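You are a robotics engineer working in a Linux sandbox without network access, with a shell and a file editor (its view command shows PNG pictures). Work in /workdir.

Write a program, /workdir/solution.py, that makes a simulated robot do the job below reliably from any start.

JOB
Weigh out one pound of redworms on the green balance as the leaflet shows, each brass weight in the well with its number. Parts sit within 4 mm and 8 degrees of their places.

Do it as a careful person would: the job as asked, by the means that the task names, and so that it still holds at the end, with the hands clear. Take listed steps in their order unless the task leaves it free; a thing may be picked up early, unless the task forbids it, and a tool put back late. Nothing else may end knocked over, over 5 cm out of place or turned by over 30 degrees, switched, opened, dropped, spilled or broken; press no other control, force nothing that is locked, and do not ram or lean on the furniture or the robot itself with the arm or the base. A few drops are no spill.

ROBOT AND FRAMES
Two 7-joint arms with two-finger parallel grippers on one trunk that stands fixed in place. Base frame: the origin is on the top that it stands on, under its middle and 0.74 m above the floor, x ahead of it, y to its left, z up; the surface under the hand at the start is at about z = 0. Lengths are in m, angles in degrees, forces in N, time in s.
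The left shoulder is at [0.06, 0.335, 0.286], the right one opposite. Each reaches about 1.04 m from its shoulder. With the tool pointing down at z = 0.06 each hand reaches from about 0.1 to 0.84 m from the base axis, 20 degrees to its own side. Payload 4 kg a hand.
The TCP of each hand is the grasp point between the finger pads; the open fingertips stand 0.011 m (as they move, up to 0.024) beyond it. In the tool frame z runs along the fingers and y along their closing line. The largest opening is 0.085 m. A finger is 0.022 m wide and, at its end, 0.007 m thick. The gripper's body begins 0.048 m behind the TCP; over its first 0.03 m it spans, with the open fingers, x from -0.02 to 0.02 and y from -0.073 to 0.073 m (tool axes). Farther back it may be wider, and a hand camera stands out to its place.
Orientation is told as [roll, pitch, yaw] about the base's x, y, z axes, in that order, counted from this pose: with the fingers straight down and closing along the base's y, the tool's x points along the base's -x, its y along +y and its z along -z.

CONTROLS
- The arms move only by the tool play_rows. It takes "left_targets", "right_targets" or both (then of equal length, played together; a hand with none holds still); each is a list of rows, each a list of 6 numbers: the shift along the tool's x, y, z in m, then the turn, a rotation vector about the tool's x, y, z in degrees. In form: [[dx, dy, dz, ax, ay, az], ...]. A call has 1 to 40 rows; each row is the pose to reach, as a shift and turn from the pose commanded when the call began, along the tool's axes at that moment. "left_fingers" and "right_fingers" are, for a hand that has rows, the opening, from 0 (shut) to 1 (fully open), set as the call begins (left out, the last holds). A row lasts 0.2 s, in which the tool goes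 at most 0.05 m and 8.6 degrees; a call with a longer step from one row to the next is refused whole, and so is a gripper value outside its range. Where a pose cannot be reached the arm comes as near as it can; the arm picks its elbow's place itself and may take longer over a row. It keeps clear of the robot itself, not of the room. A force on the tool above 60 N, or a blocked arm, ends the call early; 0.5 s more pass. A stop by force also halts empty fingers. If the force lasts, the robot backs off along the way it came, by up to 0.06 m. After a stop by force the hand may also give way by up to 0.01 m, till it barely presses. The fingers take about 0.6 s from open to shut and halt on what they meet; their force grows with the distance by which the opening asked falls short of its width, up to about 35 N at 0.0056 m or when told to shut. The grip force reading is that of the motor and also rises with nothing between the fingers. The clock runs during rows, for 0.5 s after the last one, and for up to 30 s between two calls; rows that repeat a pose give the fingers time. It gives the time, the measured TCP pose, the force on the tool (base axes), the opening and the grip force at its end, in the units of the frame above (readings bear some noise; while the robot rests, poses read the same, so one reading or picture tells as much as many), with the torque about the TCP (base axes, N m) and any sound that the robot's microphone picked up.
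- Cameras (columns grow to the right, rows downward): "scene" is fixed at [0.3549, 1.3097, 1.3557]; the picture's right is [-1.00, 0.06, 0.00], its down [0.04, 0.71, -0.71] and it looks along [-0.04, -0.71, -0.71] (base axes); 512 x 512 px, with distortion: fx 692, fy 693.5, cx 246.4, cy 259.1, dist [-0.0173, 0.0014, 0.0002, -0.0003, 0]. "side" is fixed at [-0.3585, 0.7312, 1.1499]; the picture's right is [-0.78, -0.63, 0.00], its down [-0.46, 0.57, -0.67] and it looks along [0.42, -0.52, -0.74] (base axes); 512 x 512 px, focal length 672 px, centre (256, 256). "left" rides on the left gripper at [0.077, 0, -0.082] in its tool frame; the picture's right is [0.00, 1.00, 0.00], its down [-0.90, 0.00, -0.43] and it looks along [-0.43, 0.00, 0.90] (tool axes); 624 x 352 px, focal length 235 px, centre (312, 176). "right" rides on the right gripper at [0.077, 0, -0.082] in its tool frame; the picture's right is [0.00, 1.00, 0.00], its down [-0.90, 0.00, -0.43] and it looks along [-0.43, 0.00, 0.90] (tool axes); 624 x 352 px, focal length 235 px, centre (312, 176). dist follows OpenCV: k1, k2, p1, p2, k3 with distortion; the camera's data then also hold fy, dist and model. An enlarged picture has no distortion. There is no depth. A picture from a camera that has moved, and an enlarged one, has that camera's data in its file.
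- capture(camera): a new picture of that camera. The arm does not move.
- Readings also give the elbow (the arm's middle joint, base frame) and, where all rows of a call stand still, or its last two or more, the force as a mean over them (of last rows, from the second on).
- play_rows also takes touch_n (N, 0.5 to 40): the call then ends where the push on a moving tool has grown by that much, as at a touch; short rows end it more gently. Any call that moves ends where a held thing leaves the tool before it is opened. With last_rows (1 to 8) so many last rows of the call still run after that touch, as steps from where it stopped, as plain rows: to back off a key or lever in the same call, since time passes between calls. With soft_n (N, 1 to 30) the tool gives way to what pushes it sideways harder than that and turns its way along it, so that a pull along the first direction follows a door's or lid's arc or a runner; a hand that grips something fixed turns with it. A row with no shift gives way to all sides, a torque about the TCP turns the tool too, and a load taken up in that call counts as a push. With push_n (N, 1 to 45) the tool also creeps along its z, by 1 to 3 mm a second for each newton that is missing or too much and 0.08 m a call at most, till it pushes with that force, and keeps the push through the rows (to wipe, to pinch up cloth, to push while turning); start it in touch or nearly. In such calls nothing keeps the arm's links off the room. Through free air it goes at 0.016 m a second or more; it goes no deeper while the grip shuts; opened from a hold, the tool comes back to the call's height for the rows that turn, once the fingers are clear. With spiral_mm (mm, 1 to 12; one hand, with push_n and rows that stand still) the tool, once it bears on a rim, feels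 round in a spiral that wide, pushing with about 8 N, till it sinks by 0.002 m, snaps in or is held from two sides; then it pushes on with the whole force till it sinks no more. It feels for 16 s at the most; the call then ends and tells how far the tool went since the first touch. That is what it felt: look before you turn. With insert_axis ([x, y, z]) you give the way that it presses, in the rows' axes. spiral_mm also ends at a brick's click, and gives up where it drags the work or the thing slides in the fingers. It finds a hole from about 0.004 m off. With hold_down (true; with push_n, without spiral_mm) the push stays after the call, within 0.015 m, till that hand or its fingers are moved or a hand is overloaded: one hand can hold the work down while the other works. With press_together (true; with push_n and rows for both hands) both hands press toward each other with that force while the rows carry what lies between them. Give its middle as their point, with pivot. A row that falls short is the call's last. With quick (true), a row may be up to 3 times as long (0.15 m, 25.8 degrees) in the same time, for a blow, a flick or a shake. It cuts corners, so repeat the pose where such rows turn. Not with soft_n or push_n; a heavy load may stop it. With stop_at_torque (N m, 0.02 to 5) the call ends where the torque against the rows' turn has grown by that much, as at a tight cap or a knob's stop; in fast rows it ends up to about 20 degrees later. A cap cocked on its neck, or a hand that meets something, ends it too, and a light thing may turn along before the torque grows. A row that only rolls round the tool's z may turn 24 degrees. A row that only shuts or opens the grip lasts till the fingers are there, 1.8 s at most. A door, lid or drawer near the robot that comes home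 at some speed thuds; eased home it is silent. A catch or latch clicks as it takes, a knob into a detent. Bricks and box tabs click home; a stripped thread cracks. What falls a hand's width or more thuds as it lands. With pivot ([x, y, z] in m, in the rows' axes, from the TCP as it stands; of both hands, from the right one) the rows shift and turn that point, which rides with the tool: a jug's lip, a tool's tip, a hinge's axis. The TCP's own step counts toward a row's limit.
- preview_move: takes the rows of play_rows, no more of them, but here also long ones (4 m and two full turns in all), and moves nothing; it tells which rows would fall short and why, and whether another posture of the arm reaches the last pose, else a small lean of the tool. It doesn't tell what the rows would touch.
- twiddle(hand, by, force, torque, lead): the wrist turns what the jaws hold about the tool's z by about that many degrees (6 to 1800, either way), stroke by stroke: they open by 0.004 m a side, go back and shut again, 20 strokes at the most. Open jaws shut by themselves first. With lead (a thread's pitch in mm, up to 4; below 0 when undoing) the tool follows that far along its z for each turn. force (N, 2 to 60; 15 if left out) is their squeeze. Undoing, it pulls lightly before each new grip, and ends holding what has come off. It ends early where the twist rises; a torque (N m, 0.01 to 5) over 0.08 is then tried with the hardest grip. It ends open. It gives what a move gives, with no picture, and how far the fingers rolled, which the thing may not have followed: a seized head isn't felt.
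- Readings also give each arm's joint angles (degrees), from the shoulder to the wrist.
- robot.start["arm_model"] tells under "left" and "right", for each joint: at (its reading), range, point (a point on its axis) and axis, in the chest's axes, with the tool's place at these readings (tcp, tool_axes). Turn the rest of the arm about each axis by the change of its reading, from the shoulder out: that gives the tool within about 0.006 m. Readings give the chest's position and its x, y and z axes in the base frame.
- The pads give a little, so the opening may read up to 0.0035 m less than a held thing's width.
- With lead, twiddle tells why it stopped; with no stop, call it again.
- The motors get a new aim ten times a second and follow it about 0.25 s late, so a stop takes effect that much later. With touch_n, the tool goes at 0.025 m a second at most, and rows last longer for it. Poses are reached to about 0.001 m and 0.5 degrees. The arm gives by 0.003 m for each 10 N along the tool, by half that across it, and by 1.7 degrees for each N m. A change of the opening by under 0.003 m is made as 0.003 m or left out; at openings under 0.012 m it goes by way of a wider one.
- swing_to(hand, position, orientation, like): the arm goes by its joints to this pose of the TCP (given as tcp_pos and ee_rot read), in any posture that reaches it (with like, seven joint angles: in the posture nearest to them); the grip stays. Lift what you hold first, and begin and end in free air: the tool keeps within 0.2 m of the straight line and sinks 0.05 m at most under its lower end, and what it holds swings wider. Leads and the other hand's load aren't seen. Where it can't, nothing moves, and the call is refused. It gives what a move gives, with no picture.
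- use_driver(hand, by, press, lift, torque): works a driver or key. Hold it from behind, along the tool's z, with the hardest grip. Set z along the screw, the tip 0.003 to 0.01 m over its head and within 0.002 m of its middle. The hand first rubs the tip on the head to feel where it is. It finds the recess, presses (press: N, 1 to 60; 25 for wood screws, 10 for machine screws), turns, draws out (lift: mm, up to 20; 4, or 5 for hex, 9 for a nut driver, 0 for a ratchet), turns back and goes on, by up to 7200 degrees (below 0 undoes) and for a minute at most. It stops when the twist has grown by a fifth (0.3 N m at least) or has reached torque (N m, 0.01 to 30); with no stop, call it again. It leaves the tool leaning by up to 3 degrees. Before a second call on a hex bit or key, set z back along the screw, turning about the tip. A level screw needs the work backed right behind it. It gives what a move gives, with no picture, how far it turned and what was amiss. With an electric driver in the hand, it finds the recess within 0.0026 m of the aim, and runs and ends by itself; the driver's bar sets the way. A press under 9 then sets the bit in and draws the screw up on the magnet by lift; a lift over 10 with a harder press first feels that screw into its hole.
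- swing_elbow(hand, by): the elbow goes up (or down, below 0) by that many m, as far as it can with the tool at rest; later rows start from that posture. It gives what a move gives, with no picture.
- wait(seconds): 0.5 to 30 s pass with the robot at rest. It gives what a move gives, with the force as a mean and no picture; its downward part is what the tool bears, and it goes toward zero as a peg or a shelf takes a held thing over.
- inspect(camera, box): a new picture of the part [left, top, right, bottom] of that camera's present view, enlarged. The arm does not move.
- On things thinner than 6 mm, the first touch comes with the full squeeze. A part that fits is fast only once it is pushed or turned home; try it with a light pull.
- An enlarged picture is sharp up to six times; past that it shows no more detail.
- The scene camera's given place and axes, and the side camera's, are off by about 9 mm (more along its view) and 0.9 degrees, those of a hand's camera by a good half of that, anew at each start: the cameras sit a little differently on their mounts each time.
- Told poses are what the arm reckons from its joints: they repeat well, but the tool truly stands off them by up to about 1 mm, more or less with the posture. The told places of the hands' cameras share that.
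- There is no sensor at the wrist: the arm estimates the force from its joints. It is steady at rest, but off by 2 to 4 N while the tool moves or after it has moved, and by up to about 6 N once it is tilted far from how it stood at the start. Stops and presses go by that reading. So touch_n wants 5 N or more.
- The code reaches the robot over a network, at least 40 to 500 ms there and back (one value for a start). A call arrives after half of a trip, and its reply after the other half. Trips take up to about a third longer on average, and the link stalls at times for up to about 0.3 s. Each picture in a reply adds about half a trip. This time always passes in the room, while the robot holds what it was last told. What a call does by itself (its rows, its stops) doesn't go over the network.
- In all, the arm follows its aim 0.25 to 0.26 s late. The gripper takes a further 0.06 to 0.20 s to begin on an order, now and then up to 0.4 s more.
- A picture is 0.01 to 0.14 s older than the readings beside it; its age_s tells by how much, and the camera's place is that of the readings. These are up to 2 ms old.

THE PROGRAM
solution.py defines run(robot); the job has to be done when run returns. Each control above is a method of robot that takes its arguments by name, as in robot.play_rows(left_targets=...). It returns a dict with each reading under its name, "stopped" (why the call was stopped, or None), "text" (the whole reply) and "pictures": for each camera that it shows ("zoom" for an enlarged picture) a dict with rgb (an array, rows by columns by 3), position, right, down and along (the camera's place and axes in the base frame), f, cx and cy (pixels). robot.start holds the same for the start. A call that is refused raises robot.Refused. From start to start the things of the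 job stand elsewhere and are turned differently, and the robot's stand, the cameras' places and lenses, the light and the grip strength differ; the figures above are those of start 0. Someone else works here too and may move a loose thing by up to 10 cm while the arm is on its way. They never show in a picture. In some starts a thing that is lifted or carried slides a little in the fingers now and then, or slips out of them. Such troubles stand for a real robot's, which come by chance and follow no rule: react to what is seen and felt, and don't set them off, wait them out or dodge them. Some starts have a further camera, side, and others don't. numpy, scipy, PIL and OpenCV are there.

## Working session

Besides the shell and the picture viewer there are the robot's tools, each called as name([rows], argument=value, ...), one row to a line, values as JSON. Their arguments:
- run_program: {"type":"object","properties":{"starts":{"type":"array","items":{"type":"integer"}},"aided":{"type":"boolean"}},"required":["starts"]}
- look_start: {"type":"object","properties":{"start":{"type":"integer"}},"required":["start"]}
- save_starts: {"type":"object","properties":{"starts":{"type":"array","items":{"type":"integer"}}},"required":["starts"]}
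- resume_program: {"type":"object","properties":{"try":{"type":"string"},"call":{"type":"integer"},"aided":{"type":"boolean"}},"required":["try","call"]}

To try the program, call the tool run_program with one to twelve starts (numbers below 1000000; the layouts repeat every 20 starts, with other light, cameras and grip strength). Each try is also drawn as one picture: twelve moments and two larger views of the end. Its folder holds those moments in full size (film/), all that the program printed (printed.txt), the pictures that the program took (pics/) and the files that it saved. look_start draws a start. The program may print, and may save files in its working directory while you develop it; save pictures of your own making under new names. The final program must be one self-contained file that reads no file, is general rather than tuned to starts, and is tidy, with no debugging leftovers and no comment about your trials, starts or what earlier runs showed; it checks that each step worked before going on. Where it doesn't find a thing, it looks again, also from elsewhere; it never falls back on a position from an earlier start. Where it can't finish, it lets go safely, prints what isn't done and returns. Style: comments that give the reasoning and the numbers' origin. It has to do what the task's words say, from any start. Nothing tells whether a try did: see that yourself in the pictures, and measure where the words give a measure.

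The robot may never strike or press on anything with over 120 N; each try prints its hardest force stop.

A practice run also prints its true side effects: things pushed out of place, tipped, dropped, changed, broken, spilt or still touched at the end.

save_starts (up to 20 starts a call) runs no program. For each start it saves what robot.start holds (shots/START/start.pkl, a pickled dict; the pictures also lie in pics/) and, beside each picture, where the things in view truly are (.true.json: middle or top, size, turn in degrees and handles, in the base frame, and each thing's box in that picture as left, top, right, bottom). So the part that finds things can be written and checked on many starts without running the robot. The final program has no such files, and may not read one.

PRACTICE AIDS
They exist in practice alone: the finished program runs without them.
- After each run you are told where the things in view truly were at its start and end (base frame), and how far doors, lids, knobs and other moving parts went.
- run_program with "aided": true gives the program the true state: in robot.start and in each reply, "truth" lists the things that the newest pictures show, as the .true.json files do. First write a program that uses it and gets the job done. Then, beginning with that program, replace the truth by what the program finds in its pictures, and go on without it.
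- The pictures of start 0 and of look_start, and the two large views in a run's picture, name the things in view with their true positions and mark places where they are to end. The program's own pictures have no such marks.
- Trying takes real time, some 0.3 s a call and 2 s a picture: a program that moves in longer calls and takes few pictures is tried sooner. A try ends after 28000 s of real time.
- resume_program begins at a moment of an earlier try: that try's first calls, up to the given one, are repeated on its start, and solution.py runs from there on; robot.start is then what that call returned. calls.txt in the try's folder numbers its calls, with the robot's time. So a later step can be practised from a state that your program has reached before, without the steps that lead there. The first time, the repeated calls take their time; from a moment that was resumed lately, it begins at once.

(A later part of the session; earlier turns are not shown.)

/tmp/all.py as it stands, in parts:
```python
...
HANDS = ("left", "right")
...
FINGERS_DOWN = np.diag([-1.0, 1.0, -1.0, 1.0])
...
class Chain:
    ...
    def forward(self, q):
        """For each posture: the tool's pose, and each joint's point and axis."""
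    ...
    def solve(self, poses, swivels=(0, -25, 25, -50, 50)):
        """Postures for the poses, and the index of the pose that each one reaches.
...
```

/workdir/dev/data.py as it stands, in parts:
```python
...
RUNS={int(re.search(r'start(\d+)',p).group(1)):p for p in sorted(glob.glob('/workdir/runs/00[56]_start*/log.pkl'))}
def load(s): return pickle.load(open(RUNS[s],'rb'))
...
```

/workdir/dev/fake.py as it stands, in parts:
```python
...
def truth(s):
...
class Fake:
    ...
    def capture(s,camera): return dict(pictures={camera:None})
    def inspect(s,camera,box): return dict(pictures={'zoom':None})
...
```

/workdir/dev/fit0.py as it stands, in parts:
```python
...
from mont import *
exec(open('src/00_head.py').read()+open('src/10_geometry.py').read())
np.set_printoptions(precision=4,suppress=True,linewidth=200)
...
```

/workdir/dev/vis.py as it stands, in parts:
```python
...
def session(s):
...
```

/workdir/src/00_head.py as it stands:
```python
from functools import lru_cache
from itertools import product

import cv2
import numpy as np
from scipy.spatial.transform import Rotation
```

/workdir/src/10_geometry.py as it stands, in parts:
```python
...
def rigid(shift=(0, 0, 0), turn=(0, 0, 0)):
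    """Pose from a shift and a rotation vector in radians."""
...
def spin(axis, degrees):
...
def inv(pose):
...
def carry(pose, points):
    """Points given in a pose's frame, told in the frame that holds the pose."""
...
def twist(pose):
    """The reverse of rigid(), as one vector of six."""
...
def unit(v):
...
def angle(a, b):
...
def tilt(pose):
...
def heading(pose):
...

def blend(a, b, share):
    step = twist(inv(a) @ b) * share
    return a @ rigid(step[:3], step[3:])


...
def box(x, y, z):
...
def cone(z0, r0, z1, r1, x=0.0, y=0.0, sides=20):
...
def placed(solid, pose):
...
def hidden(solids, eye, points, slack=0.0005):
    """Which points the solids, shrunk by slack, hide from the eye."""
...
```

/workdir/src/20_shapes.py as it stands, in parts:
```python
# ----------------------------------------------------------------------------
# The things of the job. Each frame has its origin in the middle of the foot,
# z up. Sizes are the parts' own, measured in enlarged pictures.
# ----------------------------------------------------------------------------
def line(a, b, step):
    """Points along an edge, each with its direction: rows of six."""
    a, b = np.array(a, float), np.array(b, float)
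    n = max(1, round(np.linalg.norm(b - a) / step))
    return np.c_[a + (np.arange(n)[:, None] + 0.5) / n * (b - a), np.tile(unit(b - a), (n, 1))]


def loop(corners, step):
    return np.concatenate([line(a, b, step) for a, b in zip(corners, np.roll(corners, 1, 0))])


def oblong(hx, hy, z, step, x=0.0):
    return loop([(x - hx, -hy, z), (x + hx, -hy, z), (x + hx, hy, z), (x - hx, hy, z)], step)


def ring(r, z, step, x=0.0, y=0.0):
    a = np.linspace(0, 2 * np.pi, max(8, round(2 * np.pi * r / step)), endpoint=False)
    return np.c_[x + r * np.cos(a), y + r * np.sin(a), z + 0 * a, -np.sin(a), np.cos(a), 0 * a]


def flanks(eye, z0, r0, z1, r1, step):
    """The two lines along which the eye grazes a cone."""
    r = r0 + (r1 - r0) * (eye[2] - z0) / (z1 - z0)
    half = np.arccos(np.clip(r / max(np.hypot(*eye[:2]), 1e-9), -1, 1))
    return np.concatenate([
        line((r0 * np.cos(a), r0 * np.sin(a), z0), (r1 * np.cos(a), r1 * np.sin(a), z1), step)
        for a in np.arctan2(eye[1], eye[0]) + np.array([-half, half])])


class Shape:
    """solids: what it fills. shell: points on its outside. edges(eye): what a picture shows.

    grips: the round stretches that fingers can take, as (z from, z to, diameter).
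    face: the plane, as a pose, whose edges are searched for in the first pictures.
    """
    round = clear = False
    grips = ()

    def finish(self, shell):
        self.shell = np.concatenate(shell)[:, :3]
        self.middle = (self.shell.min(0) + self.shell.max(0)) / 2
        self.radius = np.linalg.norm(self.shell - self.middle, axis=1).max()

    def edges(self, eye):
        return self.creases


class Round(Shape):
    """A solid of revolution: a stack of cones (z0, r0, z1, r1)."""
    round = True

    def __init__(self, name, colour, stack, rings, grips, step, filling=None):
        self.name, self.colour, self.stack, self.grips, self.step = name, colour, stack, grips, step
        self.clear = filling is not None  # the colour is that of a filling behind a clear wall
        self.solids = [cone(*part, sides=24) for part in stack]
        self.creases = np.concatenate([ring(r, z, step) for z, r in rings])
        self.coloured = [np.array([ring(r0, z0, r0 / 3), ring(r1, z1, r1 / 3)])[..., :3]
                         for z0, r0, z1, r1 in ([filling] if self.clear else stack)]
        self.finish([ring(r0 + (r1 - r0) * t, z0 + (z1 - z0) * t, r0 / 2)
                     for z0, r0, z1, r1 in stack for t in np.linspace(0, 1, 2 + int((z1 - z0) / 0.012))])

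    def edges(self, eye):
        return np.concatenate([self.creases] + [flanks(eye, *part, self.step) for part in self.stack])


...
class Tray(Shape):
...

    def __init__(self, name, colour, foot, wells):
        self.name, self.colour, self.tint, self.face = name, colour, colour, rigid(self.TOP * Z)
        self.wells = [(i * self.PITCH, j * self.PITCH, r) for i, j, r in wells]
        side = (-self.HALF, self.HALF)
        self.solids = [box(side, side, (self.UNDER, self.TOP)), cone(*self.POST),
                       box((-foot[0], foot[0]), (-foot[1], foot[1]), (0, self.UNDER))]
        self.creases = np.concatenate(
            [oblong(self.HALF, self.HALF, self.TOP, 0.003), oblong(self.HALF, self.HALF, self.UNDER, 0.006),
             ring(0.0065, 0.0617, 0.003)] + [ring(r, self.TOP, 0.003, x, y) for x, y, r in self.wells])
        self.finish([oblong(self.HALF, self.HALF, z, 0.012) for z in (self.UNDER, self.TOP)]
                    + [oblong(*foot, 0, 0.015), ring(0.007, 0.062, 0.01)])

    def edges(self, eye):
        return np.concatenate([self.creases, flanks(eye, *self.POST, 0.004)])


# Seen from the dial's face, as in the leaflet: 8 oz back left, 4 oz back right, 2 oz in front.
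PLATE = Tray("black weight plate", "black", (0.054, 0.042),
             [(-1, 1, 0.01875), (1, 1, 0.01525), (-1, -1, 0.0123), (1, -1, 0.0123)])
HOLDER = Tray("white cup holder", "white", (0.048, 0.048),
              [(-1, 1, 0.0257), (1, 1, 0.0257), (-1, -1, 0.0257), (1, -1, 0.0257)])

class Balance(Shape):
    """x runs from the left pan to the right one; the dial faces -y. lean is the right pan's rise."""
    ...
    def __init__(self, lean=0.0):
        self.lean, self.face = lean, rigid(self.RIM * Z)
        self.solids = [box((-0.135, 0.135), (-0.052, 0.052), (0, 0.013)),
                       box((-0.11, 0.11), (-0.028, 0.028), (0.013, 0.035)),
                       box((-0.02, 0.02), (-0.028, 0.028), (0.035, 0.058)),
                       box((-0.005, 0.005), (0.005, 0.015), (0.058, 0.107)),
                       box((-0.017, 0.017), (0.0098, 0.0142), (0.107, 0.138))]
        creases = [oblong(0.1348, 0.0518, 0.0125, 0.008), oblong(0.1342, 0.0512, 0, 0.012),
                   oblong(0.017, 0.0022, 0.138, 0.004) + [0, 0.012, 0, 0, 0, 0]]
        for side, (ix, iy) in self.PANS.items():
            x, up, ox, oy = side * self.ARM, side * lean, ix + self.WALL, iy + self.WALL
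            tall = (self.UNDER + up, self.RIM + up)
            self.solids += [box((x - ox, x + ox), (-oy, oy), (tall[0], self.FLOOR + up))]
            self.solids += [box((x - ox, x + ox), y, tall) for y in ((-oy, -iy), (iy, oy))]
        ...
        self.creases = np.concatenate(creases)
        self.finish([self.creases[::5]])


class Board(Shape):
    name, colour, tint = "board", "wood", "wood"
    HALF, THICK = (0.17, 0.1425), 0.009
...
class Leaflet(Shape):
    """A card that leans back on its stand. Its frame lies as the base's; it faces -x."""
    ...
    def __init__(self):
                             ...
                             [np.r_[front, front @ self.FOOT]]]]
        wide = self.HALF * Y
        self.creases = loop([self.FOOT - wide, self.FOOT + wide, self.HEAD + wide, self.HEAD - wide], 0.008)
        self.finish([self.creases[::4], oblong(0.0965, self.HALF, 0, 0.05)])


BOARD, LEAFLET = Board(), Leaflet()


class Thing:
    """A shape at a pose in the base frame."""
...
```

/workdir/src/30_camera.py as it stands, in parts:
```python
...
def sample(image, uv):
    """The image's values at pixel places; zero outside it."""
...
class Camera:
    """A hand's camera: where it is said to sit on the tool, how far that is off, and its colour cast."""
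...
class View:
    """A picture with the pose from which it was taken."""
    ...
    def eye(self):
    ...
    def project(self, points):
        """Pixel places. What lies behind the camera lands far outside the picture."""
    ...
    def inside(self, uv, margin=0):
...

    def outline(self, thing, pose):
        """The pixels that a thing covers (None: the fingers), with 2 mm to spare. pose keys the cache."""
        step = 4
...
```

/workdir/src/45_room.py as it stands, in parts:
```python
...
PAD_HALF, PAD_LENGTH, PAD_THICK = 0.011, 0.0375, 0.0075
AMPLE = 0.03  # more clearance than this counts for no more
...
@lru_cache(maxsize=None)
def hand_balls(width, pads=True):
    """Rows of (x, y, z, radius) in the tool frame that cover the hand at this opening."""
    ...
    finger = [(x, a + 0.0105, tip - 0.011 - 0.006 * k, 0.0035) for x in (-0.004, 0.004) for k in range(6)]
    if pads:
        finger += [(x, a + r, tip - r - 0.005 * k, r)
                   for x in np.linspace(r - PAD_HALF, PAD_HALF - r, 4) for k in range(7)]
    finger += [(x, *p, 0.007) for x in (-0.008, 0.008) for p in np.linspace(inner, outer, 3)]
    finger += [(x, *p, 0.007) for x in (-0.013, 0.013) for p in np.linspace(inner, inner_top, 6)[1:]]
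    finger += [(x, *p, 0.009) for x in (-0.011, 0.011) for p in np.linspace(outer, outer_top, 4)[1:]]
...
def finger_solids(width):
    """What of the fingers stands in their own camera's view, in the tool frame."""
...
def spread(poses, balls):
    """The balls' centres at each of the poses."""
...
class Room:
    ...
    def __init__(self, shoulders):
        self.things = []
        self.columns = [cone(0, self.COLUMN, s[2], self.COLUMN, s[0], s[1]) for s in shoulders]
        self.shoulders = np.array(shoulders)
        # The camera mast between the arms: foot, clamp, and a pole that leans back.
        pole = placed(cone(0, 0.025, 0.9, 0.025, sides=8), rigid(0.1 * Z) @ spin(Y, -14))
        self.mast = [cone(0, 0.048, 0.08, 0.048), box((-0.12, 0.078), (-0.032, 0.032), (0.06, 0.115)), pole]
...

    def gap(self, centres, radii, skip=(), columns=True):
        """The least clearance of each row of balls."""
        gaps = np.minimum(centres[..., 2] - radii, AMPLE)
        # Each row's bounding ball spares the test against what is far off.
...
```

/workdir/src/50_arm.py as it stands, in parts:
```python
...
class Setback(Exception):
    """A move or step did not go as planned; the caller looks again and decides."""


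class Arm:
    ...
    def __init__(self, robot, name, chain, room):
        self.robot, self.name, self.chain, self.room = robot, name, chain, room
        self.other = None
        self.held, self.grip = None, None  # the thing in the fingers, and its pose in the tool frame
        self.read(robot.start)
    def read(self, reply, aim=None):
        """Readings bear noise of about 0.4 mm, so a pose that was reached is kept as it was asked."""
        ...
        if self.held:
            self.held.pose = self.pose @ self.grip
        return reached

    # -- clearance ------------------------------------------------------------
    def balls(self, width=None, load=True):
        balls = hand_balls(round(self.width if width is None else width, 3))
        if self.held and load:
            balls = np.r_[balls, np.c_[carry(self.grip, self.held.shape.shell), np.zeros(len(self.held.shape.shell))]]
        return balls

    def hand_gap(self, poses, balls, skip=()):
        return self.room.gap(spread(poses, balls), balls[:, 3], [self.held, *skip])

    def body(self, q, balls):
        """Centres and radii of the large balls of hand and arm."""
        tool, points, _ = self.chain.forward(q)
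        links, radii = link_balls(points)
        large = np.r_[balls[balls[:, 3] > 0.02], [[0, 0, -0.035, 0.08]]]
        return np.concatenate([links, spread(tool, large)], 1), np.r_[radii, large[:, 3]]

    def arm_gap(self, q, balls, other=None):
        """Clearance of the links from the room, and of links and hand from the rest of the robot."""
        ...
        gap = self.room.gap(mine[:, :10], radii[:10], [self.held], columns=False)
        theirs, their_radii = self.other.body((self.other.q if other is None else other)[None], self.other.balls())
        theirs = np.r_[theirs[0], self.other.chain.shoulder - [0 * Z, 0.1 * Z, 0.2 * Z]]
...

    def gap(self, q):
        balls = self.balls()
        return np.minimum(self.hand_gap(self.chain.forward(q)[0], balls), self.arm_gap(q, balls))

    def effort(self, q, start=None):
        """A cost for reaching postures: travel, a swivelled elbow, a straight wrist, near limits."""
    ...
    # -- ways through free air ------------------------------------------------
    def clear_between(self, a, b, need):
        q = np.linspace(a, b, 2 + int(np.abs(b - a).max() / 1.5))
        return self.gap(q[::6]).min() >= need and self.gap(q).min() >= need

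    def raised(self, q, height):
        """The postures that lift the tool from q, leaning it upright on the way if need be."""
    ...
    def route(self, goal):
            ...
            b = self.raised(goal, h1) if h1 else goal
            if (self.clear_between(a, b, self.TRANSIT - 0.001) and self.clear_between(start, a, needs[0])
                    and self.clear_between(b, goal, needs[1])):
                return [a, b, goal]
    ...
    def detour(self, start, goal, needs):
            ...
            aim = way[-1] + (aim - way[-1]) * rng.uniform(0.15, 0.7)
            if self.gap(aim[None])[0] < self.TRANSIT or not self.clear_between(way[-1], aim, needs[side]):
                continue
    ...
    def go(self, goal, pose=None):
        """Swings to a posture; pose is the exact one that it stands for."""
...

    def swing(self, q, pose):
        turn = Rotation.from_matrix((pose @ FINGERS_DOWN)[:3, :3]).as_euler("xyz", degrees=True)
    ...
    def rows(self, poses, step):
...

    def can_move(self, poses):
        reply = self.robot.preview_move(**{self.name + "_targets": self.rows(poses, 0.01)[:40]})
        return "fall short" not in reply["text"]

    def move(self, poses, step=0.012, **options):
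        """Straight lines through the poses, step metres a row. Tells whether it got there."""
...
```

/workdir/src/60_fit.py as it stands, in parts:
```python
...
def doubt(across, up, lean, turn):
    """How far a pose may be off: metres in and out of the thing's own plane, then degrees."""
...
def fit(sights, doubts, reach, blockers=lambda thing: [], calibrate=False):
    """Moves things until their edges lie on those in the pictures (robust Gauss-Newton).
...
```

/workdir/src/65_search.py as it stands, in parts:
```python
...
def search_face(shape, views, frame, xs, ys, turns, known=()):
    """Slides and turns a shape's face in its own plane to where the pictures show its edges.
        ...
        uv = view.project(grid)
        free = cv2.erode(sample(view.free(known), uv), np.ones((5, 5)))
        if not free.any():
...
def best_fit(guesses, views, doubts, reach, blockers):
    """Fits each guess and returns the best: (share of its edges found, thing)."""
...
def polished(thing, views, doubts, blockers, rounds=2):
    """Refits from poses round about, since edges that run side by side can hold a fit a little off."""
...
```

```bash
cd /workdir && python - <<'E'
import re
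def sub(path, a, b, n=1):
    s=open(path).read(); assert s.count(a)>=1,(path,a); open(path,'w').write(s.replace(a,b) if n==0 else s.replace(a,b,n))
sub('src/00_head.py','from functools','from collections import namedtuple\nfrom functools')
# geometry
sub('src/10_geometry.py','def blend(a, b, share):','''def shifted(poses, back=0.0, up=0.0):
    """Tool poses drawn back along their own z and raised."""
    out = np.array(poses)
    out[..., :3, 3] += up * Z - back * out[..., :3, 2]
    return out


def blend(a, b, share):''')
# shapes
p='src/20_shapes.py'
sub(p,'''    face: the plane, as a pose, whose edges are searched for in the first pictures.
    """
    round = clear = False
    grips = ()
''','''    face: the plane, as a pose, whose edges are searched for in the first pictures.
    gaudy: those of its solids that could be taken for brass or worms.
    turns: the turns about z, in degrees, after which it is the same thing in the same place.
    """
    round = clear = False
    grips = gaudy = ()
    turns = (0,)
''')
sub(p,'''    round = True

''','''    round, turns = True, range(0, 360, 15)

''')
sub(p,'self.solids = [cone(*part, sides=24) for part in stack]','self.solids = self.gaudy = [cone(*part, sides=24) for part in stack]')
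sub(p,'''    def __init__(self, name, colour, foot, wells):
        self.name, self.colour, self.tint, self.face = name, colour, colour, rigid(self.TOP * Z)
''','''    def __init__(self, name, colour, foot, wells, turns):
        self.name, self.colour, self.tint, self.turns = name, colour, colour, turns
        self.face = rigid(self.TOP * Z)
''')
sub(p,'''        return np.concatenate([self.creases, flanks(eye, *self.POST, 0.004)])
''','''        return np.concatenate([self.creases, flanks(eye, *self.POST, 0.004)])

    def seat(self, x, y):
        return rigid((x, y, self.FLOOR))
''')
sub(p,'(0.054, 0.042),','(0.0517, 0.0397),'); sub(p,'(1, -1, 0.0123)])','(1, -1, 0.0123)], (0,))')
sub(p,'(0.048, 0.048),','(0.0457, 0.0457),'); sub(p,'(1, -1, 0.0257)])','(1, -1, 0.0257)], (0, 90, 180, 270))')
sub(p,'''        creases = [oblong(0.1348''','''        self.gaudy = [box((-0.05, 0.05), (-0.034, 0.034), (0.013, 0.056)), self.solids[-1]]  # pins, nameplate, dial
        creases = [oblong(0.1348''')
sub(p,'''        self.finish([self.creases[::5]])
''','''        self.finish([self.creases[::5]])

    def seat(self, x, y):
        return rigid((x, y, self.FLOOR + np.sign(x) * self.lean))
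''')
sub(p,'''        wide = self.HALF * Y
''','''        self.gaudy, wide = self.solids, self.HALF * Y
''')
sub(p,'''BOARD, LEAFLET = Board(), Leaflet()
''','''class Floor(Shape):
    """What shows past the bench's left end and near edge, in the leaflet's frame. Parts of it are yellowish."""
    name = "floor"

    def __init__(self):
        far, below = (-3, 3), (-0.1, -0.04)
        self.solids = self.gaudy = [box(far, (0.7, 3), below), box((-3, -0.7), far, below)]
        self.finish([oblong(3, 3, -0.1, 1)])


BOARD, LEAFLET, FLOOR = Board(), Leaflet(), Floor()
BALANCE, *TIPPED = [Balance(lean * Balance.TRAVEL) for lean in (0, -1, 1)]
''')
# camera
p='src/30_camera.py'
s=open(p).read(); i=s.index('    def outline(')
open(p,'w').write(s[:i]+'''    def outline(self, shape, pose, gaudy):
        """The pixels that a shape covers (None: the fingers), with 2 mm to spare. pose comes as bytes, to be cached."""
        step = 4
        j, i = np.meshgrid(*(np.arange(step / 2 - 0.5, n, step) for n in self.size))
        rays = unit(np.dstack([(np.dstack([j, i]) - self.centre) / self.f, np.ones(i.shape)])) @ self.pose[:3, :3].T
        mask, solids = np.ones(i.shape, bool), self.fingers
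        if shape:
            pose = np.frombuffer(pose).reshape(4, 4)
            mask = np.linalg.norm(np.cross(rays, carry(pose, shape.middle) - self.eye), axis=2) < shape.radius + 0.01
            solids = [placed(solid, pose) for solid in (shape.gaudy if gaudy else shape.solids)]
        mask[mask] = hidden(solids, self.eye, self.eye + 2 * rays[mask], -0.002)
        return mask

    def free(self, known, gaudy=True):
        """1 where the picture shows neither the fingers nor a known thing (or its gaudy parts), else 0."""
        masks = [self.outline(None, None, False)] + [self.outline(t.shape, t.pose.tobytes(), gaudy) for t in known]
        return cv2.resize(1 - np.any(masks, 0).astype(np.float32), tuple(self.size))


''')
sub('src/65_search.py','sample(view.free(known), uv), np.ones','sample(view.free(known, False), uv), np.ones')
# room
p='src/45_room.py'
sub(p,'def hand_balls(width, pads=True):','def hand_balls(width):')
sub(p,'''    if pads:
        finger += [(x, a + r, tip - r - 0.005 * k, r)
                   for x in np.linspace(r - PAD_HALF, PAD_HALF - r, 4) for k in range(7)]
''','''    finger += [(x, a + r, tip - r - 0.005 * k, r)
               for x in np.linspace(r - PAD_HALF, PAD_HALF - r, 4) for k in range(7)]
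    finger += [(x, y, tip, 0) for x in (-PAD_HALF, 0, PAD_HALF) for y in (a, a + PAD_THICK)]
''')
sub(p,'''        self.things = []
''','''        self.things = []
        # Hands travel above this height, so that a thing that is not where it is believed to be
        # comes to no harm: first above the balance's dial, once that is found above the cups.
        self.travel = 0.14
''')
sub(p,'def gap(self, centres, radii, skip=(), columns=True):','def gap(self, centres, radii, skip=(), columns=True, floor=0.0):')
sub(p,'np.minimum(centres[..., 2] - radii, AMPLE)','np.minimum(centres[..., 2] - radii - floor, AMPLE)')
open(p,'a').write('')
# arm
p='src/50_arm.py'
sub(p,'''        self.other = None
''','''        self.camera, self.other = Camera(robot.start, name), None
        self.lag = np.eye(4)  # from the pose that the last picture told to the one that was asked
''')
sub(p,'''            self.held.pose = self.pose @ self.grip
        return reached
''','''            self.held.pose = self.pose @ self.grip
            if self.width < 0.004:  # the thinnest part of anything is a weight's neck, 9 mm
                lost, self.held = self.held, None
                raise Setback(f"the {lost.shape.name} slipped out of the fingers", lost)
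        return reached

    def look(self, thing=None, spare=0.0):
        """A picture from the hand's camera, enlarged to the thing and that much round it."""
        picture = None
        if thing:
            seen = carry(inv(self.pose @ self.camera.mount), thing.shell)
            depth = np.maximum(seen[:, 2:], 0.02)
            uv, margin = seen[:, :2] / depth * self.camera.f + self.camera.centre, spare * self.camera.f / depth
            corners = np.clip([(uv - margin).min(0), (uv + margin).max(0)], 0, self.camera.size).astype(int)
            part = (corners[1] - corners[0]) / self.camera.size
            if part.min() > 0.02 and part.max() < 0.9:
                picture = self.robot.inspect(camera=self.name, box=corners.ravel().tolist())["pictures"]["zoom"]
        view = View(self.camera, picture or self.robot.capture(camera=self.name)["pictures"][self.name], self.width)
        self.lag = inv(view.tool) @ self.pose
        return view
''')
sub(p,'''    """A move or step did not go as planned; the caller looks again and decides."""
''','''    """A move or step did not go as planned. doubted: things that may not be where they were believed to be."""

    def __init__(self, reason, *doubted):
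        super().__init__(reason)
        self.doubted = doubted
''')
sub(p,'''    def balls(self, width=None, load=True):
        balls = hand_balls(round(self.width if width is None else width, 3))
        if self.held and load:''','''    def balls(self):
        balls = hand_balls(round(self.width, 3))
        if self.held:''')
sub(p,'''    def hand_gap(self, poses, balls, skip=()):
        return self.room.gap(spread(poses, balls), balls[:, 3], [self.held, *skip])
''','''    def hand_gap(self, poses, balls, skip=(), floor=0.0):
        return self.room.gap(spread(poses, balls), balls[:, 3], [self.held, *skip], floor=floor)
''')
sub(p,'def arm_gap(self, q, balls, other=None):','def arm_gap(self, q, balls):')
sub(p,'self.other.body((self.other.q if other is None else other)[None], self.other.balls())','self.other.body(self.other.q[None], self.other.balls())')
sub(p,'''    def gap(self, q):
        balls = self.balls()
        return np.minimum(self.hand_gap(self.chain.forward(q)[0], balls), self.arm_gap(q, balls))
''','''    def gap(self, q, floor=0.0):
        balls = self.balls()
        return np.minimum(self.hand_gap(self.chain.forward(q)[0], balls, floor=floor), self.arm_gap(q, balls))
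''')
sub(p,'''    def clear_between(self, a, b, need):
        q = np.linspace(a, b, 2 + int(np.abs(b - a).max() / 1.5))
        return self.gap(q[::6]).min() >= need and self.gap(q).min() >= need
''','''    def clear_between(self, a, b, need, floor=0.0):
        q = np.linspace(a, b, 2 + int(np.abs(b - a).max() / 1.5))
        return self.gap(q[::6], floor).min() >= need and self.gap(q, floor).min() >= need
''')
sub(p,'''            if (self.clear_between(a, b, self.TRANSIT - 0.001) and self.clear_between(start, a, needs[0])
                    and self.clear_between(b, goal, needs[1])):''','''            if (self.clear_between(a, b, self.TRANSIT - 0.001, self.room.travel)
                    and self.clear_between(start, a, needs[0]) and self.clear_between(b, goal, needs[1])):''')
sub(p,'if self.gap(aim[None])[0] < self.TRANSIT or','if self.gap(aim[None], self.room.travel)[0] < self.TRANSIT or')
sub(p,'''    def swing(self, q, pose):''','''    def visit(self, poses):
        """Goes to the easiest of the poses that is free. Tells whether there was one."""
        q, index = self.chain.solve(np.array(poses))
        free = np.flatnonzero(self.gap(q) > 0.01) if len(q) else []
        if len(free):
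            best = free[(self.effort(q[free]) + index[free]).argmin()]
            self.go(q[best], poses[index[best]])
        return len(free) > 0

    def park(self):
        """Out of the other arm's way: to its own side, as far as the wall allows, and well above the bench."""
        side = np.sign(self.chain.shoulder[1])
        spot = np.array([0.3, max(0.55 * side, self.room.y_min + 0.14), 0.34])
        if np.linalg.norm(self.pose[:3, 3] - spot) > 0.01:
            if not self.visit([rigid(spot) @ spin(Z, side * yaw) @ FINGERS_DOWN for yaw in (170, 130, 90)]):
                raise Setback(f"no room to park the {self.name} arm")

    def swing(self, q, pose):''')
sub(p,'''    def can_move(self, poses):
        reply = self.robot.preview_move(**{self.name + "_targets": self.rows(poses, 0.01)[:40]})
        return "fall short" not in reply["text"]

''','')
p='src/55_look.py'
open(p,'w').write('''# ----------------------------------------------------------------------------
# Where to look from
# ----------------------------------------------------------------------------
def survey_poses(side, turn):
    """Poses from which a hand's camera sees its half of the bench from all round. Each turn gives others."""
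    stations = [(0.37, 0.30, -15, 0), (0.35, 0, 90, 10), (0.36, 0.12, 140, 0), (0.33, 0.35, 180, 0), (0.33, 0.55, 150, 10)]
    aside = 0.05 * np.sign(turn) * np.array([np.cos(2 * turn), np.sin(2 * turn), 0])
    return [rigid(aside + [x, side * y, 0.32]) @ spin(Z, side * (yaw + 50 * turn)) @ spin(Y, pitch) @ FINGERS_DOWN
            for x, y, yaw, pitch in stations]


def viewpoints(arm, thing, slant, unlike, farther=0.0):
    """Postures from which the arm's camera sees the thing well, the best first.

    slant: the wanted angle of the line of sight from the vertical. unlike: camera poses to differ from.
    """
    mount, poses, cost = arm.camera.mount, [], []
    ranges = 0.21 + 0.9 * thing.shape.radius + farther + np.array([0, 0.04, 0.08])
    for yaw, pitch, roll in product(range(0, 360, 15), (-30, -15, 0, 15, 30), (-25, 0, 25)):
        tool = spin(Z, yaw) @ spin(Y, pitch) @ spin(X, roll) @ FINGERS_DOWN
        camera = tool @ mount
        sight = camera[:3, :3] @ unit(Z - 0.15 * Y)  # a little above the picture's centre, clear of the fingers
        off = abs(angle(sight, -Z) - slant)
        if off < 25:
            alike = sum(max(0, 1 - np.linalg.norm(twist(inv(c) @ camera)[3:]) / 1.6)
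                        + max(0, 1 - angle(sight, thing.middle - c[:3, 3]) / 50) for c in unlike)
            for k, reach in enumerate(ranges):
                poses.append(rigid(thing.middle - reach * sight - camera[:3, 3]) @ tool)
                cost.append(off / 25 + 0.2 * k + abs(roll) / 100 + abs(pitch) / 150 + 1.5 * alike)
    poses, cost = np.array(poses), np.array(cost)
    q, index = arm.chain.solve(poses, (0, -30, 30))
    cost = cost[index] + arm.effort(q)
    blockers, own = arm.room.blockers([thing]), finger_solids(arm.width)
    shell = thing.shell[::max(1, len(thing.shape.shell) // 40)] + 0.003 * Z  # a little up, off what it stands on
    found = []
    for batch in np.array_split(np.argsort(cost), len(cost) // 40 + 1):
        if len(batch) == 0 or (found and cost[batch[0]] > min(c for c, _ in found)):
            break
        for i in batch[arm.gap(q[batch], arm.room.travel) >= Arm.TRANSIT]:
            tool = poses[index[i]]
            lost = hidden(blockers, (tool @ mount)[:3, 3], shell)
            lost |= hidden(own, mount[:3, 3], carry(inv(tool), shell), -0.003)
            seen = carry(inv(tool @ mount), shell)
            lost |= (np.abs(seen[:, :2]) / seen[:, 2:] * arm.camera.f > 0.47 * arm.camera.size).any(1)
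            found.append((cost[i] + 5 * lost.mean(), i))
    return [q[i] for _, i in sorted(found)[:4]]


''')
open('src/60_fit.py','a').write('\n')
open('src/65_search.py','a').write('''

def identify_flat(thing, views, blockers):
    """A tray or the balance, fitted from a rough pose: (share of its edges found, thing).

    Its outline leaves open which way round it stands, how a tray leans and how the beam tips.
    """
    shape, pose = thing.shape, thing.pose
    if isinstance(shape, Balance):
        doubts = doubt(0.006, 0.001, 0, 3)
        guesses = [Thing(s, pose @ spin(Z, turn)) for s in (BALANCE, *TIPPED) for turn in (0, 180)]
    else:
        doubts = doubt(0.006, 0.006, 5, 3)
        leans = [np.eye(4)] + [spin(Z, a) @ spin(Y, 9) @ spin(Z, -a) for a in range(0, 360, 60)]
        guesses = [Thing(shape, pose @ shape.face @ lean @ inv(shape.face)) for lean in leans]
        pose = best_fit(guesses, views, doubts, 0.006, blockers)[1].pose
        guesses = [Thing(shape, pose @ spin(Z, turn)) for turn in range(0, 360, 90 * len(shape.turns))]
    return polished(best_fit(guesses, views, doubts, 0.004, blockers)[1], views, doubts / 2, blockers)


def calibrate(things, views, reach):
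    """Fits the cameras' mounts, along with flat things that are seen from many sides."""
    def blockers(thing):
        return [solid for other in things if other is not thing and other.shape is not BOARD for solid in other.solids]

    doubts = {t: doubt(0.01, 0.004, 4, 4) if isinstance(t.shape, Tray) else doubt(0.01, 0, 0, 4) for t in things}
    sights = [(thing, view) for thing in things for view in views if view.inside(view.project(thing.shell)).any()]
    return fit(sights, doubts, reach, blockers, calibrate=True)


''')
E
cat > /tmp/t10.py <<'E'
import sys; sys.path.insert(0,'/workdir/dev')
from vis import *
def err(p,t,per=360):
    d=(carry(p,[0,0,t.truth['size'][2]/2])-t.truth['centre'])*1e3; return f'{d[0]:4.1f} {d[1]:4.1f} {d[2]:4.1f} y{(heading(p)-heading(t.pose)+per/2)%per-per/2:4.1f} t{tilt(p)-t.truth["tilt"]:4.1f}'
cal=pickle.load(open('/workdir/dev/cal.pkl','rb'))
for s in map(int,sys.argv[1:]) if sys.argv[1:] else RUNS:
    st,cams,V,T=session(s); S=[v for v in V if v.name.startswith('survey')]
    tr=lambda f:[t for t in T if f(t.shape)]
    t0=time.time()
    sc,p=max((search_face(LEAFLET,S,rigid((x,0,0)),(0,0),(-.25,.4),[0]) for x in np.arange(.56,.76,.012)),key=lambda a:a[0]); K=[Thing(LEAFLET,p)]
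    sc,p=search_face(BALANCE,S,np.eye(4),(.12,.55),(-.35,.45),range(0,360,4),K); bal=Thing(BALANCE,p); K.append(bal)
    for k in range(2):
        sc,p=search_face(BOARD,S,np.eye(4),(.2,.55),(-.55,.65),range(-30,31,2),K); K.append(Thing(BOARD,p))
    def camerr(): return ' '.join(str((twist(inv(cal[s][0][h])@cams[h].error)*np.r_[[1e3]*3,[57.3]*3]).round(1)) for h in HANDS)
    calibrate(K[1:],S,.012); print(s,'A',camerr())
    C=[v for v in V if v.name.startswith('green')]
    calibrate(K[1:],S+C,.005); print(s,'B',camerr())
    f,b=identify_flat(bal,C,[]); bal.shape,bal.pose=b.shape,b.pose; o=f'   bal {f:.2f} lean {b.shape.lean} '+err(b.pose,tr(lambda h:isinstance(h,Balance))[0])
    for sh in (HOLDER,PLATE):
        sc,p=search_face(sh,S,rigid(.007*Z),(.05,.65),(-.65,.8),range(0,90,5),[k for k in K if k.shape is not BOARD])
        t=tr(lambda h:h is sh)[0]; vs=[v for v in V if v.name==t.truth['name']][:2]; C+=vs
        f,th=identify_flat(Thing(sh,p),vs,[]); K.append(th); o+=f' | {sh.colour} {sc:.2f} {f:.2f} '+err(th.pose,t,360/len(sh.turns))
        if sh is PLATE: o+=str(np.array([best_fit([Thing(sh,th.pose@spin(Z,a))],vs,doubt(.006,.006,5,3),.004,[])[0] for a in (0,90,180,270)]))
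    print(o)
    calibrate(K[1:],S+C,.003); print(s,'C',camerr(),round(time.time()-t0),flush=True)
E
(python /tmp/t10.py 0 3 4 6 9 10 > /tmp/o1 2>&1 &) ; sleep 1; python /tmp/t10.py 11 12 14 16 17 18 > /tmp/o2 2>&1; sleep 5; cat /tmp/o1 /tmp/o2
```

```text
Traceback (most recent call last):
  File "/tmp/t10.py", line 15, in <module>
    calibrate(K[1:],S,.012); print(s,'A',camerr())
                                         ~~~~~~^^
  File "/tmp/t10.py", line 14, in camerr
    def camerr(): return ' '.join(str((twist(inv(cal[s][0][h])@cams[h].error)*np.r_[[1e3]*3,[57.3]*3]).round(1)) for h in HANDS)
                         ~~~~~~~~^^^^^^^^^^^^^^^^^^^^^^^^^^^^^^^^^^^^^^^^^^^^^^^^^^^^^^^^^^^^^^^^^^^^^^^^^^^^^^^^^^^^^^^^^^^^^^^
  File "/tmp/t10.py", line 14, in <genexpr>
    def camerr(): return ' '.join(str((twist(inv(cal[s][0][h])@cams[h].error)*np.r_[[1e3]*3,[57.3]*3]).round(1)) for h in HANDS)
                                                 ~~~~~~^^^
KeyError: 0
Traceback (most recent call last):
  File "/tmp/t10.py", line 15, in <module>
    calibrate(K[1:],S,.012); print(s,'A',camerr())
                                         ~~~~~~^^
  File "/tmp/t10.py", line 14, in camerr
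    def camerr(): return ' '.join(str((twist(inv(cal[s][0][h])@cams[h].error)*np.r_[[1e3]*3,[57.3]*3]).round(1)) for h in HANDS)
                         ~~~~~~~~^^^^^^^^^^^^^^^^^^^^^^^^^^^^^^^^^^^^^^^^^^^^^^^^^^^^^^^^^^^^^^^^^^^^^^^^^^^^^^^^^^^^^^^^^^^^^^^
  File "/tmp/t10.py", line 14, in <genexpr>
    def camerr(): return ' '.join(str((twist(inv(cal[s][0][h])@cams[h].error)*np.r_[[1e3]*3,[57.3]*3]).round(1)) for h in HANDS)
                                                 ~~~~~~^^^
KeyError: 0
```

```bash
cd /workdir && sed -i "s/cal\[s\]\[0\]\[h\]/cal[s]['err'][h]/" /tmp/t10.py && export OMP_NUM_THREADS=1 OPENBLAS_NUM_THREADS=1 && (python /tmp/t10.py 0 3 4 6 9 10 > /tmp/o1 2>&1 &) ; sleep 1; python /tmp/t10.py 11 12 14 16 17 18 > /tmp/o2 2>&1; sleep 8; cat /tmp/o1 /tmp/o2
```

```text
0 A [-0.3  0.3  0.6 -0.   0.   0.1] [-2.1 -0.6 -0.4  0.   0.3  0. ]
0 B [-0.1  0.3 -0.2  0.   0.   0.1] [ 0.4 -0.2 -0.1 -0.  -0.1  0. ]
   bal 0.86 lean 0.0 -0.5 -0.0  0.1 y 0.1 t 0.0 | white 0.55 0.93 -1.9  0.1  0.6 y 0.3 t 0.2 | black 0.50 0.91  0.2 -0.6  0.5 y 0.2 t 0.3[0.91 0.76 0.68 0.71]
0 C [ 0.1  0.1 -0.   0.  -0.   0.1] [ 0.3 -0.1 -0.2 -0.  -0.1  0.1] 38
3 A [ 0.1  0.6 -0.   0.1 -0.   0. ] [ 0.1  0.2  0.1  0.  -0.   0. ]
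3 B [ 0.3  0.2 -0.   0.  -0.   0. ] [ 0.3 -0.1 -0.2 -0.  -0.1  0. ]
   bal 0.86 lean 0.0  0.0  0.1  0.0 y 0.0 t 0.0 | white 0.51 0.95  0.1 -0.8  0.6 y-0.1 t 0.2 | black 0.52 0.92  0.4 -0.3 -0.3 y 0.2 t 0.1[0.9  0.75 0.68 0.72]
3 C [ 0.2 -0.  -0.1 -0.  -0.   0. ] [ 0.2 -0.1 -0.2 -0.  -0.   0. ] 38
4 A [-0.1  0.4 -0.1  0.  -0.   0. ] [-5.8  0.9 -0.9  0.1  0.7  0.1]
4 B [-0.2  0.  -0.  -0.   0.  -0.1] [-2.4 -0.3 -0.9 -0.1  0.3 -0. ]
   bal 0.82 lean 0.0 -0.1  0.7  0.6 y 0.5 t 0.0 | white 0.53 0.96 -1.1  2.1  1.0 y-0.2 t 0.2 | black 0.46 0.92  0.4  0.7  0.1 y-0.4 t 0.6[0.92 0.76 0.7  0.74]
4 C [ 0.1  0.4 -0.3  0.  -0.  -0. ] [-0.1  0.1 -0.5 -0.  -0.   0. ] 37
6 A [-0.   0.3 -0.   0.  -0.   0. ] [-0.   0.4 -0.1  0.1  0.   0. ]
6 B [ 0.2  0.2  0.   0.  -0.   0. ] [ 0.2 -0.2 -0.2 -0.  -0.  -0. ]
   bal 0.88 lean 0.0 -0.3  0.1  0.1 y-0.0 t 0.0 | white 0.56 0.94 -0.5 -0.1  0.8 y-0.3 t 0.1 | black 0.49 0.89  0.6 -0.7  0.1 y-0.0 t-0.4[0.89 0.76 0.7  0.72]
6 C [ 0.5  0.2 -0.1  0.  -0.1  0. ] [ 0.2  0.3 -0.3  0.  -0.   0. ] 38
9 A [-0.4  0.8  0.5  0.   0.1 -0. ] [ 0.1 -1.  -1.3 -0.1 -0.1  0.1]
9 B [-0.4  0.1  0.   0.   0.1 -0.1] [ 0.3 -0.6 -0.1 -0.1 -0.  -0.1]
   bal 0.87 lean 0.0  0.6 -0.3  0.2 y-0.2 t 0.0 | white 0.52 0.95  1.2 -0.5  0.5 y 0.0 t 0.3 | black 0.46 0.91  0.6 -0.1  0.5 y 0.2 t-0.4[0.91 0.73 0.65 0.69]
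9 C [-0.   0.1 -0.1  0.   0.  -0.1] [ 0.7  0.1  0.  -0.  -0.1 -0. ] 38
10 A [-0.6  0.3  0.2  0.   0.  -0. ] [ 1.4  0.7 -0.5  0.1 -0.2 -0.1]
10 B [ 0.1  0.6 -0.1  0.1 -0.  -0. ] [ 0.1  0.  -0.   0.  -0.   0. ]
   bal 0.88 lean 0.0  0.3  0.2  0.3 y-0.2 t 0.0 | white 0.53 0.95  0.9  0.7  0.5 y 0.1 t 0.1 | black 0.52 0.93  0.1 -0.3  0.5 y 0.1 t 0.3[0.93 0.72 0.67 0.72]
10 C [-0.1  0.5 -0.1  0.   0.  -0. ] [ 0.1  0.  -0.3 -0.  -0.  -0. ] 40
11 A [ 2.6 -0.6 -0.3 -0.  -0.3 -0.1] [-0.3  1.2 -0.   0.1  0.1 -0.1]
11 B [ 0.7  0.1 -0.4 -0.  -0.  -0.2] [-0.6  0.3  0.3  0.   0.1 -0.1]
   bal 0.81 lean 0.0 -0.5  0.4  0.4 y 0.3 t 0.0 | white 0.54 0.97  0.1 -1.1  0.3 y-0.1 t 0.5 | black 0.50 0.91 -1.1  0.9  0.3 y 0.2 t 0.2[0.91 0.76 0.7  0.73]
11 C [ 0.7  0.6 -0.5  0.  -0.1 -0.1] [-0.6  0.4 -0.3  0.   0.1  0. ] 39
12 A [ 0.   0.3 -0.1  0.   0.  -0. ] [ 0.1 -0.2  0.1 -0.  -0.  -0.1]
12 B [ 0.3  0.4 -0.2  0.  -0.  -0.1] [ 0.  -0.1  0.1 -0.  -0.  -0.1]
   bal 0.86 lean 0.0 -0.3 -1.1 -0.0 y 0.3 t 0.0 | white 0.53 0.95  0.2  0.6  0.5 y 0.5 t 0.1 | black 0.60 0.90 -0.4 -2.0  0.3 y-0.1 t 0.2[0.9  0.71 0.65 0.69]
12 C [ 1.3 -0.1 -0.6 -0.  -0.2 -0. ] [ 0.1 -0.   0.1  0.  -0.  -0. ] 38
14 A [-0.2  0.3 -0.   0.   0.  -0.1] [-0.1  0.3 -0.2  0.1  0.  -0.1]
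14 B [-0.3  0.1  0.1  0.   0.  -0.1] [ 0.1 -0.2 -0.2 -0.   0.  -0.1]
   bal 0.85 lean 0.0  1.0 -0.1  0.2 y 0.6 t 0.0 | white 0.53 0.91  0.5  0.2  0.5 y 0.2 t 0.2 | black 0.48 0.92 -0.5 -0.0 -0.1 y 0.2 t 0.2[0.92 0.76 0.7  0.74]
14 C [-0.1  0.2 -0.1  0.   0.  -0.1] [-0.1  0.1 -0.3  0.   0.  -0. ] 37
16 A [-0.1  0.4  0.1  0.1 -0.   0. ] [-0.2 -1.3 -0.4 -0.2  0.1 -0.1]
16 B [ 0.   0.1  0.   0.  -0.   0. ] [ 0.1 -0.3 -0.2 -0.1 -0.   0. ]
   bal 0.88 lean 0.0 -0.1  0.1  0.2 y-0.4 t 0.0 | white 0.57 0.95 -0.4  0.4  0.5 y 0.1 t 0.2 | black 0.56 0.88 -0.5 -0.5 -0.3 y 0.2 t 0.1[0.88 0.71 0.62 0.68]
16 C [-0.   0.2 -0.1  0.  -0.   0. ] [ 0.1 -0.1 -0.3 -0.  -0.   0. ] 38
17 A [-0.1  0.5 -0.1  0.1 -0.   0. ] [-0.2  0.1 -0.1  0.   0.   0. ]
17 B [-0.1  0.1 -0.   0.  -0.   0. ] [ 0.3 -0.3 -0.3 -0.  -0.   0. ]
   bal 0.86 lean 0.0  0.1 -0.3  0.3 y 0.3 t 0.0 | white 0.57 0.91 -0.1  0.5  0.8 y-0.4 t 0.1 | black 0.55 0.93  0.2 -0.7  0.2 y 0.1 t 0.2[0.93 0.77 0.68 0.71]
17 C [-0.1  0.4 -0.2  0.   0.  -0. ] [ 0.3 -0.1 -0.3 -0.  -0.   0. ] 38
18 A [ 0.1  0.6 -1.2  0.2 -0.2  0. ] [ 0.3  0.2  0.1  0.  -0.   0.1]
18 B [ 0.2  0.1 -0.4  0.  -0.1  0. ] [ 0.3 -0.2 -0.  -0.  -0.   0.1]
   bal 0.82 lean 0.0  0.1 -0.0  0.4 y-0.2 t 0.0 | white 0.51 0.96  0.5 -0.1  0.3 y-0.6 t 0.3 | black 0.50 0.91  1.3  0.5  0.6 y-0.2 t 0.4[0.9  0.73 0.66 0.69]
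18 C [ 0.   0.5 -0.5  0.1 -0.1  0. ] [ 0.4 -0.  -0.3  0.  -0.1  0.1] 40
```

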